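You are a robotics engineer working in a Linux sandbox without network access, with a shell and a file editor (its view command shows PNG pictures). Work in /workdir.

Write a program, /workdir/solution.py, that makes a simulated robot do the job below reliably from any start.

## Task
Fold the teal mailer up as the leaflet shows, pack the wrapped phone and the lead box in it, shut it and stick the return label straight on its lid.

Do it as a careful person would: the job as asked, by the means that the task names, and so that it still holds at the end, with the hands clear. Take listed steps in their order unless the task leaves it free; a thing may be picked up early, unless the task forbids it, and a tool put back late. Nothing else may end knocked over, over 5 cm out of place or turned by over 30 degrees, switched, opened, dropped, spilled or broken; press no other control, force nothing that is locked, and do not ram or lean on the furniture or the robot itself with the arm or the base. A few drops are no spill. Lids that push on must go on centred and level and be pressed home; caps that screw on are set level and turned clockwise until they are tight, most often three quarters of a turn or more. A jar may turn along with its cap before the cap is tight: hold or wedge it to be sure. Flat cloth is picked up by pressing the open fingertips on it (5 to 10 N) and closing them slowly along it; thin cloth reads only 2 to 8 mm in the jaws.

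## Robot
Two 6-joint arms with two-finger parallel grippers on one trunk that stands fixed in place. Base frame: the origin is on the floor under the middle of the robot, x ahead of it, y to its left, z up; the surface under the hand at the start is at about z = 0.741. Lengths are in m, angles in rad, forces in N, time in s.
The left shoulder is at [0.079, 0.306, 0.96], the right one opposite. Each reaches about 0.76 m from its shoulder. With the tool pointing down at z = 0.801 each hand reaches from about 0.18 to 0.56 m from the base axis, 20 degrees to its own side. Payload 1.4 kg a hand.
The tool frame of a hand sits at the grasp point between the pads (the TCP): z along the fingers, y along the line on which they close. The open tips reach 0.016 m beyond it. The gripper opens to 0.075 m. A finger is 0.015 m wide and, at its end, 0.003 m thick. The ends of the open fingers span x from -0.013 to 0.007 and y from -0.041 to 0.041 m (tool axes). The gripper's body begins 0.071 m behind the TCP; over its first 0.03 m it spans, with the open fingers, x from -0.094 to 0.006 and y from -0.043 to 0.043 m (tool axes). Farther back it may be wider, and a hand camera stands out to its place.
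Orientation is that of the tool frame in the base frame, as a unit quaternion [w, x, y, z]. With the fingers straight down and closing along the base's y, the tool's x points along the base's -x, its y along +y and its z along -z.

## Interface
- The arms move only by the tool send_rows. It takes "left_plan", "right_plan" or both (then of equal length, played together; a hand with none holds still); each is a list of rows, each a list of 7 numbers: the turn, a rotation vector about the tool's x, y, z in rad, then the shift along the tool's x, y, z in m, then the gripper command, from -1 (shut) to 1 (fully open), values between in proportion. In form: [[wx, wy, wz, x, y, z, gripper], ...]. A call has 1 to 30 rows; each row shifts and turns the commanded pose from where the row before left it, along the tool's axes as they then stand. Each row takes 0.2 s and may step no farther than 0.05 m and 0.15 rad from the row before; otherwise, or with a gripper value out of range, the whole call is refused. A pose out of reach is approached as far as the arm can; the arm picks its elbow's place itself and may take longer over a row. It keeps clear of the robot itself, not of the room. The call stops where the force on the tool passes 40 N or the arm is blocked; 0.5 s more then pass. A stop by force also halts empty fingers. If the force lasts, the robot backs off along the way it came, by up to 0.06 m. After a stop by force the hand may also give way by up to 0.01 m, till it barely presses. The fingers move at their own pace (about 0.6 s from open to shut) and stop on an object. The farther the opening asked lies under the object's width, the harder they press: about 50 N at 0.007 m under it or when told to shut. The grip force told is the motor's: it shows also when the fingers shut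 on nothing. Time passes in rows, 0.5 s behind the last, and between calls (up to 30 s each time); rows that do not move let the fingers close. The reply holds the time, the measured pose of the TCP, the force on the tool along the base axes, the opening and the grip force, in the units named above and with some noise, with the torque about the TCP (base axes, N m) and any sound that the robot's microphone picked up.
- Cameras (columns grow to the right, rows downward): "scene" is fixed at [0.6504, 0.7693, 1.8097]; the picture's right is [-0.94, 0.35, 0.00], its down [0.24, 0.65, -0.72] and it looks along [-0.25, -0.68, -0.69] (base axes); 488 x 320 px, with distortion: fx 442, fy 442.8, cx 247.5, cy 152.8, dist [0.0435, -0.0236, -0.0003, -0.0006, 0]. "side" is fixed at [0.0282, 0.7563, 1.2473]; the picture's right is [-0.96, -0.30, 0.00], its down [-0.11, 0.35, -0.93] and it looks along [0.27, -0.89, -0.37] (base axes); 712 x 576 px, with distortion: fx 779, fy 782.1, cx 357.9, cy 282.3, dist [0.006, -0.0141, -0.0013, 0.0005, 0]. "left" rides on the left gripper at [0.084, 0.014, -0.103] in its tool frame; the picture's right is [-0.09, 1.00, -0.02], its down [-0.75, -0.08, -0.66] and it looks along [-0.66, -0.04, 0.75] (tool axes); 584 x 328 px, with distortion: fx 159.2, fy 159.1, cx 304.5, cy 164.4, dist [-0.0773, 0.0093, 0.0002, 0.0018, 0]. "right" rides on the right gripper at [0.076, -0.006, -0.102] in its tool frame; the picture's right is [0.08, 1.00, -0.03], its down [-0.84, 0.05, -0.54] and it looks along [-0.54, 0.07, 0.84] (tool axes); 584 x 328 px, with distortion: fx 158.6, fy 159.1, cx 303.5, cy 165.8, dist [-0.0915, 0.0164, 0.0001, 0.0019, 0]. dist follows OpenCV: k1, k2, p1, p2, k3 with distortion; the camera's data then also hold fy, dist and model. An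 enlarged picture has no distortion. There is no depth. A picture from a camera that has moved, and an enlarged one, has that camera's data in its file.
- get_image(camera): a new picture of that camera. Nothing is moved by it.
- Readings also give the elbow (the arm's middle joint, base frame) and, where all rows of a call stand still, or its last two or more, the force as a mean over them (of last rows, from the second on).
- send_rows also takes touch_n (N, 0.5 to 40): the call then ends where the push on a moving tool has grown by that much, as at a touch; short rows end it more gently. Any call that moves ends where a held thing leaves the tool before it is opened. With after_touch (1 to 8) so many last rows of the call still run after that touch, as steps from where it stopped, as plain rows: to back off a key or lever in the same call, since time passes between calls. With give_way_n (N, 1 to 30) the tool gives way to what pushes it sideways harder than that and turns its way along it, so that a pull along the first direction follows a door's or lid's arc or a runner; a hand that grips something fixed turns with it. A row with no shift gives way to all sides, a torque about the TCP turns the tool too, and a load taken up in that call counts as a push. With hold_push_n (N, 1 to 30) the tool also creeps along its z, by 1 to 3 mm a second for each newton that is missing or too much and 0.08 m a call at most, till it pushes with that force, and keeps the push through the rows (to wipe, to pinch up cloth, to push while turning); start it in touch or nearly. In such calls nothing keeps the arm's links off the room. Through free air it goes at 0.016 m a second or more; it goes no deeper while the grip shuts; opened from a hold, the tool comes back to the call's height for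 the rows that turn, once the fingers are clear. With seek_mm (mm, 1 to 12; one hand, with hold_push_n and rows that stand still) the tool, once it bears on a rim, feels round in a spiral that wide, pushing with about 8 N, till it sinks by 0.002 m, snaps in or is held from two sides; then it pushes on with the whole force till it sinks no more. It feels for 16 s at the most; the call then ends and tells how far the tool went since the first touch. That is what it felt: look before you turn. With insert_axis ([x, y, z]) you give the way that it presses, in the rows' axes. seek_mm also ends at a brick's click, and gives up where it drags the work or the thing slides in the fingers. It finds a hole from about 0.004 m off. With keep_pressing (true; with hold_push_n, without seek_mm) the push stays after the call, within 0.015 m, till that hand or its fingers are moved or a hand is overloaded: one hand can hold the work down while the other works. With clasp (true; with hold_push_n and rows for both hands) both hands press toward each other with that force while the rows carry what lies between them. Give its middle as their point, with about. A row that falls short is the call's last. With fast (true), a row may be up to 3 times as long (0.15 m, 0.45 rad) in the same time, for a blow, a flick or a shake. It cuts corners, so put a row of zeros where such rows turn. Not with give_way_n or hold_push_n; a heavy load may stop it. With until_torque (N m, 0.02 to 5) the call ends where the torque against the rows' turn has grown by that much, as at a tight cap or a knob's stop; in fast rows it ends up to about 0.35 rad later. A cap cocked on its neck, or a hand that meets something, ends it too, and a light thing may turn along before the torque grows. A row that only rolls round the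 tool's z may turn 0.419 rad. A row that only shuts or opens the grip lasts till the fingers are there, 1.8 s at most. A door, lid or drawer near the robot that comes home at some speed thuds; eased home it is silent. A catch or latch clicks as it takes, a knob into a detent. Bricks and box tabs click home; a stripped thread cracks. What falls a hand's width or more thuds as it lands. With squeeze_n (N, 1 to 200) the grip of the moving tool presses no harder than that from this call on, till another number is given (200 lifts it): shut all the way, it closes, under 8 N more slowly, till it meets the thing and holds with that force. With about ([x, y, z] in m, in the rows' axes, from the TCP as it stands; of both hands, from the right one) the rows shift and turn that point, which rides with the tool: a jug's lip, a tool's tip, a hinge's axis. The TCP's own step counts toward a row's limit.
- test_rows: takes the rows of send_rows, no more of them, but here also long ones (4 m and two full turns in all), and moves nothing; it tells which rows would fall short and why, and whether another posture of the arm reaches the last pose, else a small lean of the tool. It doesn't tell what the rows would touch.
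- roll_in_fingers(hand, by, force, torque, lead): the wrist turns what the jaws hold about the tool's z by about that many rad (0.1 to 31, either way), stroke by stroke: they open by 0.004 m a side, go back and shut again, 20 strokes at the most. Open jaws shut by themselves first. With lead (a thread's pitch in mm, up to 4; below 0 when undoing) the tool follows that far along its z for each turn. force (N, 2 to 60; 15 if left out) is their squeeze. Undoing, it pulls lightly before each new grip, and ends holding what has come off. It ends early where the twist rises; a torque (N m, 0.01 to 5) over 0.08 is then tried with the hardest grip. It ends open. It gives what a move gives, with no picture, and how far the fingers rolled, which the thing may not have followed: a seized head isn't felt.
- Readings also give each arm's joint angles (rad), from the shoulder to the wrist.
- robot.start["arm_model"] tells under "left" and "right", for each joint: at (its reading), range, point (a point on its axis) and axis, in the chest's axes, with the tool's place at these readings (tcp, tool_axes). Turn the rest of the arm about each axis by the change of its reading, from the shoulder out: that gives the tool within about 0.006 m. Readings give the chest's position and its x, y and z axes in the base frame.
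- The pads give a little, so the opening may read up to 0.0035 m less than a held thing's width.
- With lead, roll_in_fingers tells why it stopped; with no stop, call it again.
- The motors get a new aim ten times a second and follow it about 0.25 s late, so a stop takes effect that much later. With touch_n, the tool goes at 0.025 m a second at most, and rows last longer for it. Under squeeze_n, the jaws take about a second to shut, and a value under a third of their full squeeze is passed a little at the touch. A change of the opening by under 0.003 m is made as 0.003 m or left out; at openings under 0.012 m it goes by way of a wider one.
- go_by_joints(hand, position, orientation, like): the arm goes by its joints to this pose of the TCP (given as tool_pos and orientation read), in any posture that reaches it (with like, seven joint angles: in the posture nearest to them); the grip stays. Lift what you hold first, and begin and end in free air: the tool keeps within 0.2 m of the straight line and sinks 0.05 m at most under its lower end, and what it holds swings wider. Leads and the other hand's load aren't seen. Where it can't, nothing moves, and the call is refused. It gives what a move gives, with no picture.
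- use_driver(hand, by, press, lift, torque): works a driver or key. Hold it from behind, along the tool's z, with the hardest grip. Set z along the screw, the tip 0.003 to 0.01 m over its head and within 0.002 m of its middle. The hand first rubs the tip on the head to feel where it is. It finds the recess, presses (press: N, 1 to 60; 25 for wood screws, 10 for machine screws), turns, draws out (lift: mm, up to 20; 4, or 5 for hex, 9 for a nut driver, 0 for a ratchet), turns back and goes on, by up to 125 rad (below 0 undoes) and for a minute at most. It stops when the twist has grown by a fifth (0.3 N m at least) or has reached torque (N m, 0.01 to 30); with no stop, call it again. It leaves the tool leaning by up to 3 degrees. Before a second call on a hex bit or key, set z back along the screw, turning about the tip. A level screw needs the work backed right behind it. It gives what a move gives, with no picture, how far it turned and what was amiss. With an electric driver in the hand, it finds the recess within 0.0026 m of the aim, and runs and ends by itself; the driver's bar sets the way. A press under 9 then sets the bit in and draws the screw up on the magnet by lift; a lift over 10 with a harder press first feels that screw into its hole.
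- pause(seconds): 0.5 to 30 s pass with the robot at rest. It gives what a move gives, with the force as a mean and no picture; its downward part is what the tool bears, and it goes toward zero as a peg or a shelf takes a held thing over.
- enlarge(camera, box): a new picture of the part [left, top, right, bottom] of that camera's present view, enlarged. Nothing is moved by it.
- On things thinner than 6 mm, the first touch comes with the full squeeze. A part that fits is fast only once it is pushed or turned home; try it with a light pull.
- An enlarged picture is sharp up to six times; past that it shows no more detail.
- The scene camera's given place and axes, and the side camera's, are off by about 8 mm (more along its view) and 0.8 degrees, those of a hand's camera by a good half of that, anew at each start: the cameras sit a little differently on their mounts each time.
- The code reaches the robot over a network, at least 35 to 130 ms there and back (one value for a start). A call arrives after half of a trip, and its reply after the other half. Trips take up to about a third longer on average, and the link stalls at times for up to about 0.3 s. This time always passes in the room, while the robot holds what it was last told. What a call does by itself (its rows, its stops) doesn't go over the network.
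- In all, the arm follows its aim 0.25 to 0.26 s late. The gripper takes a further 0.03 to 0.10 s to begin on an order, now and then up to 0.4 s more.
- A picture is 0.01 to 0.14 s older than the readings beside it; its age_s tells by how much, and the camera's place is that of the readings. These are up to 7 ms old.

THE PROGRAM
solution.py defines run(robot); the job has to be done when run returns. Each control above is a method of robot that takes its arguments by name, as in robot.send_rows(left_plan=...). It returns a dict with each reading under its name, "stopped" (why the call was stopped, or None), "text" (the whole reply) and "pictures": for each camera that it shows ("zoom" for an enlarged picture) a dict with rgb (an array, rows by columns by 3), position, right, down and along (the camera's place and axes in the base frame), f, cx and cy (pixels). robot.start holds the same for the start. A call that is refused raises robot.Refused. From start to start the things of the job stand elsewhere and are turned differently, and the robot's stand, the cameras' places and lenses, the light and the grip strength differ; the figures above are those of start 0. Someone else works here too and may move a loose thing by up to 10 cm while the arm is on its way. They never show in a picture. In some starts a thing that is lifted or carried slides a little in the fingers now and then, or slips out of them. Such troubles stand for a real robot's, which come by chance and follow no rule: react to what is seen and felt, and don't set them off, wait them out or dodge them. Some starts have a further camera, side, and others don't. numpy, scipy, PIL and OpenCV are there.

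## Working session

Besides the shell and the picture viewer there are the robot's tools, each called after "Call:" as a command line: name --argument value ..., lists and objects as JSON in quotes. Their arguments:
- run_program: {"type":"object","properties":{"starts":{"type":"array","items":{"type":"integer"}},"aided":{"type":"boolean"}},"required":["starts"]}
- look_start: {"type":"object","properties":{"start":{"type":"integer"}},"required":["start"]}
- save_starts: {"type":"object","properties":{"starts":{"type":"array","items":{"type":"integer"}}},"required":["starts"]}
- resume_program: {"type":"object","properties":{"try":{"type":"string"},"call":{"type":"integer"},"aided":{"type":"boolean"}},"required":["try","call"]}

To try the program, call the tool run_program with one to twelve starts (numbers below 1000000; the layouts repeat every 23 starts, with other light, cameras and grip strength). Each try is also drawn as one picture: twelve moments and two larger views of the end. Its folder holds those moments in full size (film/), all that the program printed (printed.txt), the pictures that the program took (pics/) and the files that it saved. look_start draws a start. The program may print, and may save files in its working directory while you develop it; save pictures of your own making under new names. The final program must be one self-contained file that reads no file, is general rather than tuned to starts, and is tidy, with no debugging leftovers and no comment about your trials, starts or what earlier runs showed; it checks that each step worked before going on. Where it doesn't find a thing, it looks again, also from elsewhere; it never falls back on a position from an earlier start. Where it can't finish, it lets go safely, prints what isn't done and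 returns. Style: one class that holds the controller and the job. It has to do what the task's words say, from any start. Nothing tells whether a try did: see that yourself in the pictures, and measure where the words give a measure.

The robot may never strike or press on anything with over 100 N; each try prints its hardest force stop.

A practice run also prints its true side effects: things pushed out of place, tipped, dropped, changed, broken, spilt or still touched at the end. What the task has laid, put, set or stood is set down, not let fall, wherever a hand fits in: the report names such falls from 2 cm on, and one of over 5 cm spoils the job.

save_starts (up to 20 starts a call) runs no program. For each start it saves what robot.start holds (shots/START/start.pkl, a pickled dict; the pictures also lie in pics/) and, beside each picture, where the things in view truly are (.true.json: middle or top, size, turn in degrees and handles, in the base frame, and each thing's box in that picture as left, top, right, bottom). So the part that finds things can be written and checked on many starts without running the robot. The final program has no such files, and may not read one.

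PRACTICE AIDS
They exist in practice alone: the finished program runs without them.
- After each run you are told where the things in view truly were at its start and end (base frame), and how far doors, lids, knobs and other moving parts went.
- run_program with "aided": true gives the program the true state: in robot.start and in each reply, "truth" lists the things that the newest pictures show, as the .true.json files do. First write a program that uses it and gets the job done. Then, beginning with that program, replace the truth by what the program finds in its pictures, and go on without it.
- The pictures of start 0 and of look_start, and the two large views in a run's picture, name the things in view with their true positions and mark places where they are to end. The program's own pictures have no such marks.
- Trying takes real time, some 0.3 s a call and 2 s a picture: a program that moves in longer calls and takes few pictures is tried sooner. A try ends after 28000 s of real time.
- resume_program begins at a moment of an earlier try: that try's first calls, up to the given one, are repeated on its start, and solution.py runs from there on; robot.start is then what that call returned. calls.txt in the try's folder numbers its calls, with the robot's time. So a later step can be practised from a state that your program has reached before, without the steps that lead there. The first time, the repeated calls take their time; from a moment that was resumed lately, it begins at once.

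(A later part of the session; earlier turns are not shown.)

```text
truly, parts that move: teal mailer left wall top turns from 90 (shut) to 0 (open) degrees: 0 at the start, 0 to 103.7 on the way, 88.6 at the end; teal mailer left inner wall turns from 90 (shut) to 0 (open) degrees: 0 at the start, 0 to 105.8 on the way, 91.3 at the end; teal mailer left outer wall turns from 90 (shut) to 0 (open) degrees: -0 at the start, -0 to 90.4 on the way, 89.6 at the end; teal mailer left front ear turns from 90 (shut) to 0 (open) degrees: -0 at the start, -17 to 155.7 on the way, 89.5 at the end; teal mailer left back ear turns from 90 (shut) to 0 (open) degrees: 0 at the start, -17.6 to 153.8 on the way, 89.5 at the end; teal mailer right back ear turns from 90 (shut) to 0 (open) degrees: 0 at the start, -8 to 149.3 on the way, 89.5 at the end; teal mailer back wall turns from 90 (shut) to 0 (open) degrees: -0 at the start, -0 to 150.5 on the way, 90.7 at the end; teal mailer right outer wall turns from 90 (shut) to 0 (open) degrees: -0 at the start, -0 to 90.4 on the way, 89.6 at the end
The mailer is folded, packed, shut and labelled.

start 332: the program ran to its end; ended at 1337 s after 773 calls; force stops 0; side effects: none; picture: runs/149_start332/film.png
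truly, at the start (base frame, m): teal mailer middle [0.239, -0.046, 0.75], turned -109.0 degrees; wrapped phone middle [0.479, 0.112, 0.757], turned 96.0 degrees; teal mailer inside top [0.243, -0.047, 0.751], turned -109.0 degrees; lead box middle [0.39, 0.148, 0.759], turned -112.0 degrees; return label middle [0.481, -0.386, 0.824], turned -92.0 degrees; teal mailer right lid wing middle [0.366, -0.2, 0.75], turned to 0.0 degrees (shut 90.0, open 0.0); teal mailer right back ear middle [0.281, -0.18, 0.75], turned to 0.0 degrees (shut 90.0, open 0.0); teal mailer lid middle [0.399, -0.101, 0.75], turned to -0.0 degrees (shut 90.0, open 0.0); teal mailer right outer wall middle [0.2, -0.159, 0.75], turned to -0.0 degrees (shut 90.0, open 0.0); teal mailer right wall top middle [0.189, -0.188, 0.75], turned to 0.0 degrees (shut 90.0, open 0.0); teal mailer back wall middle [0.32, -0.074, 0.75], turned to -0.0 degrees (shut 90.0, open 0.0); teal mailer right inner wall middle [0.179, -0.218, 0.75], turned to 0.0 degrees (shut 90.0, open 0.0); teal mailer tuck flap middle [0.475, -0.128, 0.75], turned to -0.0 degrees (shut 90.0, open 0.0); label feeder middle [0.519, -0.388, 0.786], turned -92.0 degrees; teal mailer left lid wing middle [0.435, -0.004, 0.75], turned to 0.0 degrees (shut 90.0, open 0.0); teal mailer left back ear middle [0.355, 0.033, 0.75], turned to 0.0 degrees (shut 90.0, open 0.0)
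truly, at the end (base frame, m): teal mailer middle [0.421, 0.071, 0.749], turned -90.0 degrees; wrapped phone middle [0.427, 0.074, 0.759], turned 90.0 degrees; teal mailer inside top [0.425, 0.071, 0.75], turned -90.0 degrees; lead box middle [0.424, 0.073, 0.778], turned -90.0 degrees; return label middle [0.42, 0.049, 0.807], turned -90.0 degrees; teal mailer left wall top middle [0.422, 0.16, 0.808], turned to 88.9 degrees (shut 90.0, open 0.0); teal mailer right wall top middle [0.42, -0.018, 0.808], turned to 88.9 degrees (shut 90.0, open 0.0); teal mailer left front ear middle [0.39, 0.16, 0.777], turned to 89.5 degrees (shut 90.0, open 0.0); teal mailer right front ear middle [0.389, -0.017, 0.777], turned to 89.5 degrees (shut 90.0, open 0.0); teal mailer left outer wall middle [0.422, 0.162, 0.779], turned to 89.6 degrees (shut 90.0, open 0.0); teal mailer right outer wall middle [0.42, -0.02, 0.779], turned to 89.6 degrees (shut 90.0, open 0.0); teal mailer left lid wing middle [0.421, 0.154, 0.784], turned to 88.9 degrees (shut 90.0, open 0.0); teal mailer left inner wall middle [0.422, 0.157, 0.779], turned to 91.1 degrees (shut 90.0, open 0.0); teal mailer right inner wall middle [0.42, -0.015, 0.779], turned to 91.0 degrees (shut 90.0, open 0.0); teal mailer right lid wing middle [0.42, -0.011, 0.784], turned to 92.6 degrees (shut 90.0, open 0.0); teal mailer left back ear middle [0.453, 0.159, 0.777], turned to 89.5 degrees (shut 90.0, open 0.0)
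truly, parts that move: teal mailer right lid wing turns from 90 (shut) to 0 (open) degrees: 0 at the start, -3.5 to 159.3 on the way, 92.6 at the end; teal mailer right back ear turns from 90 (shut) to 0 (open) degrees: 0 at the start, -8.1 to 147.7 on the way, 89.5 at the end; teal mailer lid turns from 90 (shut) to 0 (open) degrees: -0 at the start, -7.4 to 91.5 on the way, 91.5 at the end; teal mailer right outer wall turns from 90 (shut) to 0 (open) degrees: -0 at the start, -0 to 90.4 on the way, 89.6 at the end; teal mailer right wall top turns from 90 (shut) to 0 (open) degrees: 0 at the start, 0 to 103.7 on the way, 88.9 at the end; teal mailer back wall turns from 90 (shut) to 0 (open) degrees: -0 at the start, -0 to 150.6 on the way, 90.7 at the end; teal mailer right inner wall turns from 90 (shut) to 0 (open) degrees: 0 at the start, 0 to 109.3 on the way, 91 at the end; teal mailer tuck flap turns from 90 (shut) to 0 (open) degrees: -0 at the start, -7.4 to 119.6 on the way, 88 at the end
The mailer is folded, packed, shut and labelled.
```

```bash
cd /workdir; cmp solution.py keep/final149.py && echo same; wc -l solution.py; python -m py_compile solution.py && echo compiles; cat dev/E; dev/E 149 4 a; ls -la view/a.png
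```

```text
same
2064 solution.py
compiles
#!/usr/bin/env python3
# montage of the last pictures of each try of a batch: dev/E run offset
import sys,glob,cv2,numpy as np
tiles=[]
for d in sorted(glob.glob('/workdir/runs/%s_start*'%sys.argv[1])):
    fs=sorted(glob.glob(d+'/pics/*_zoom.png'),key=lambda f:int(f.split('/')[-1].split('_')[0]))
    im=cv2.resize(cv2.imread(fs[-int(sys.argv[2])])[::-1,::-1],(500,280))
    im=np.uint8(np.clip(im*(200/np.percentile(im,99)),0,255))
    cv2.putText(im,d.split('start')[1],(5,22),0,.7,(0,0,255),2); tiles.append(im)
tiles+=[0*tiles[0]]*(-len(tiles)%3)
cv2.imwrite('/workdir/view/%s.png'%sys.argv[3],np.vstack([np.hstack(tiles[k:k+3]) for k in range(0,len(tiles),3)]))
-rw-r--r-- 1 agent agent 2300741 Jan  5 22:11 view/a.png
```

View /workdir/view/a.png

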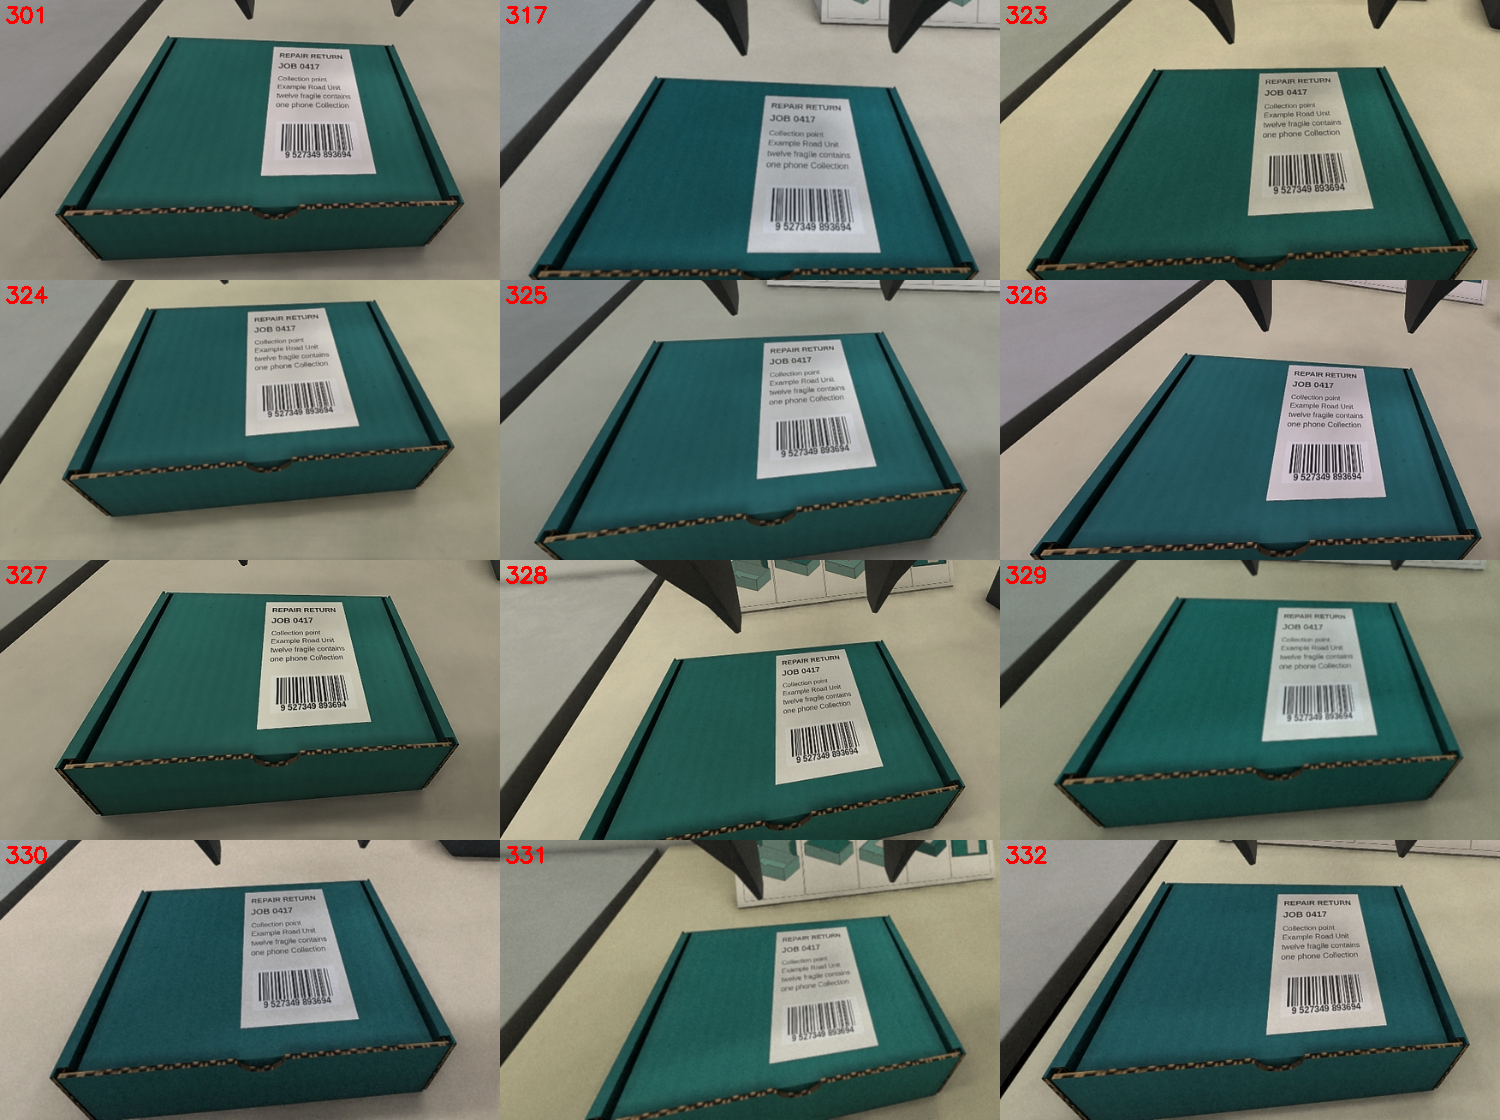

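```bash
cd /workdir; for d in runs/149_start*; do echo "== $d"; ls $d | tr '\n' ' '; echo; cat $d/printed.txt | cut -c1-200 | head -20; done
```

```text
== runs/149_start301
calls.txt film film.png pics printed.txt solution.py 
The mailer is folded, packed, shut and labelled.
== runs/149_start317
calls.txt film film.png pics printed.txt solution.py 
The mailer is folded, packed, shut and labelled.
== runs/149_start323
calls.txt film film.png pics printed.txt solution.py 
The mailer is folded, packed, shut and labelled.
== runs/149_start324
calls.txt film film.png pics printed.txt solution.py 
The mailer is folded, packed, shut and labelled.
== runs/149_start325
calls.txt film film.png pics printed.txt solution.py 
The mailer is folded, packed, shut and labelled.
== runs/149_start326
calls.txt film film.png pics printed.txt solution.py 
The mailer is folded, packed, shut and labelled.
== runs/149_start327
calls.txt film film.png pics printed.txt solution.py 
The mailer is folded, packed, shut and labelled.
== runs/149_start328
calls.txt film film.png pics printed.txt solution.py 
The mailer is folded, packed, shut and labelled.
== runs/149_start329
calls.txt film film.png pics printed.txt solution.py 
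The mailer is folded, packed, shut and labelled.
== runs/149_start330
calls.txt film film.png pics printed.txt solution.py 
The mailer is folded, packed, shut and labelled.
== runs/149_start331
calls.txt film film.png pics printed.txt solution.py 
The mailer is folded, packed, shut and labelled.
== runs/149_start332
calls.txt film film.png pics printed.txt solution.py 
The mailer is folded, packed, shut and labelled.
```

```bash
cd /workdir; for d in runs/149_start*; do cmp solution.py $d/solution.py || echo DIFF $d; done; echo checked; grep -nE "^(import|from|class|def) " solution.py; echo ---; grep -nE "open\(|pickle|imwrite|imread|truth|np\.load|np\.save|debug|TODO|trial|earlier run|start [0-9]" solution.py; echo ---; grep -n "print(" solution.py
```

```text
checked
7:import re
8:from collections import namedtuple
9:from contextlib import suppress
10:from itertools import product
11:from types import SimpleNamespace
13:import cv2
14:import numpy as np
15:from numpy.linalg import inv, norm
16:from scipy.optimize import least_squares
17:from scipy.spatial.transform import Rotation
22:def sin(degrees):
26:def cos(degrees):
30:def rot(vector):
34:def log(matrix):
38:def rx(degrees):
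42:def ry(degrees):
46:def rz(degrees):
50:def pose(place=(0, 0, 0), axes=np.eye(3)):
56:def twist(six):
60:def untwist(frame):
64:def apply(frame, points):
68:def squared(axes):
74:def heading(frame):
78:def wrap(degrees, period=360):
82:def distance(first, second):
87:def blend(first, second, share):
92:def raised(frame, height):
96:def lattice(low, high, spacing):
100:def clearance(points, top, size):
106:def footprint(top, size):
137:def shape_finger():
164:def cut_blank():
200:def panel_frames(folds):
210:def hangs_on(name, other):
214:def draw_blank():
225:def panel_at(points):
231:def sample_edges(spacing=5):
255:def closing(image, size):
259:def pink(rgb):
265:def printed(rgb):
274:def white(rgb):
299:class Unfinished(Exception):
303:class OutOfReach(Unfinished):
307:class Disturbed(Unfinished):
311:class Packer:
2063:def run(robot):
---
---
106:def footprint(top, size):
1182:                if footprint(top, thing.size)[:, 1].min() < left - 10 or top[0, 3] > 560:
1184:                    taken = np.vstack([footprint(self.places[other], other.size), self.outline()])
1823:            top, share = self.fit_label([self.view("right", footprint(top, (100, 130, 0)))], top)
1893:            seen, share = self.fit_label([self.view("left", footprint(hanging, (100, 130, 0)))], hanging, 15)
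1930:        seen, share = self.fit_label([self.view("left", footprint(goal, (100, 130, 0)))], goal)
1974:        feeder = footprint(self.find_label() @ pose((0, 37, 0)), (120, 118, 0))
2009:        u, v, _ = footprint(inv(self.box) @ self.places[thing], thing.size).T
2056:                print(f"Stopped: {reason}. Not done: {', '.join(list(steps)[index:])}.")
2060:        print("The mailer is folded, packed, shut and labelled.")
```

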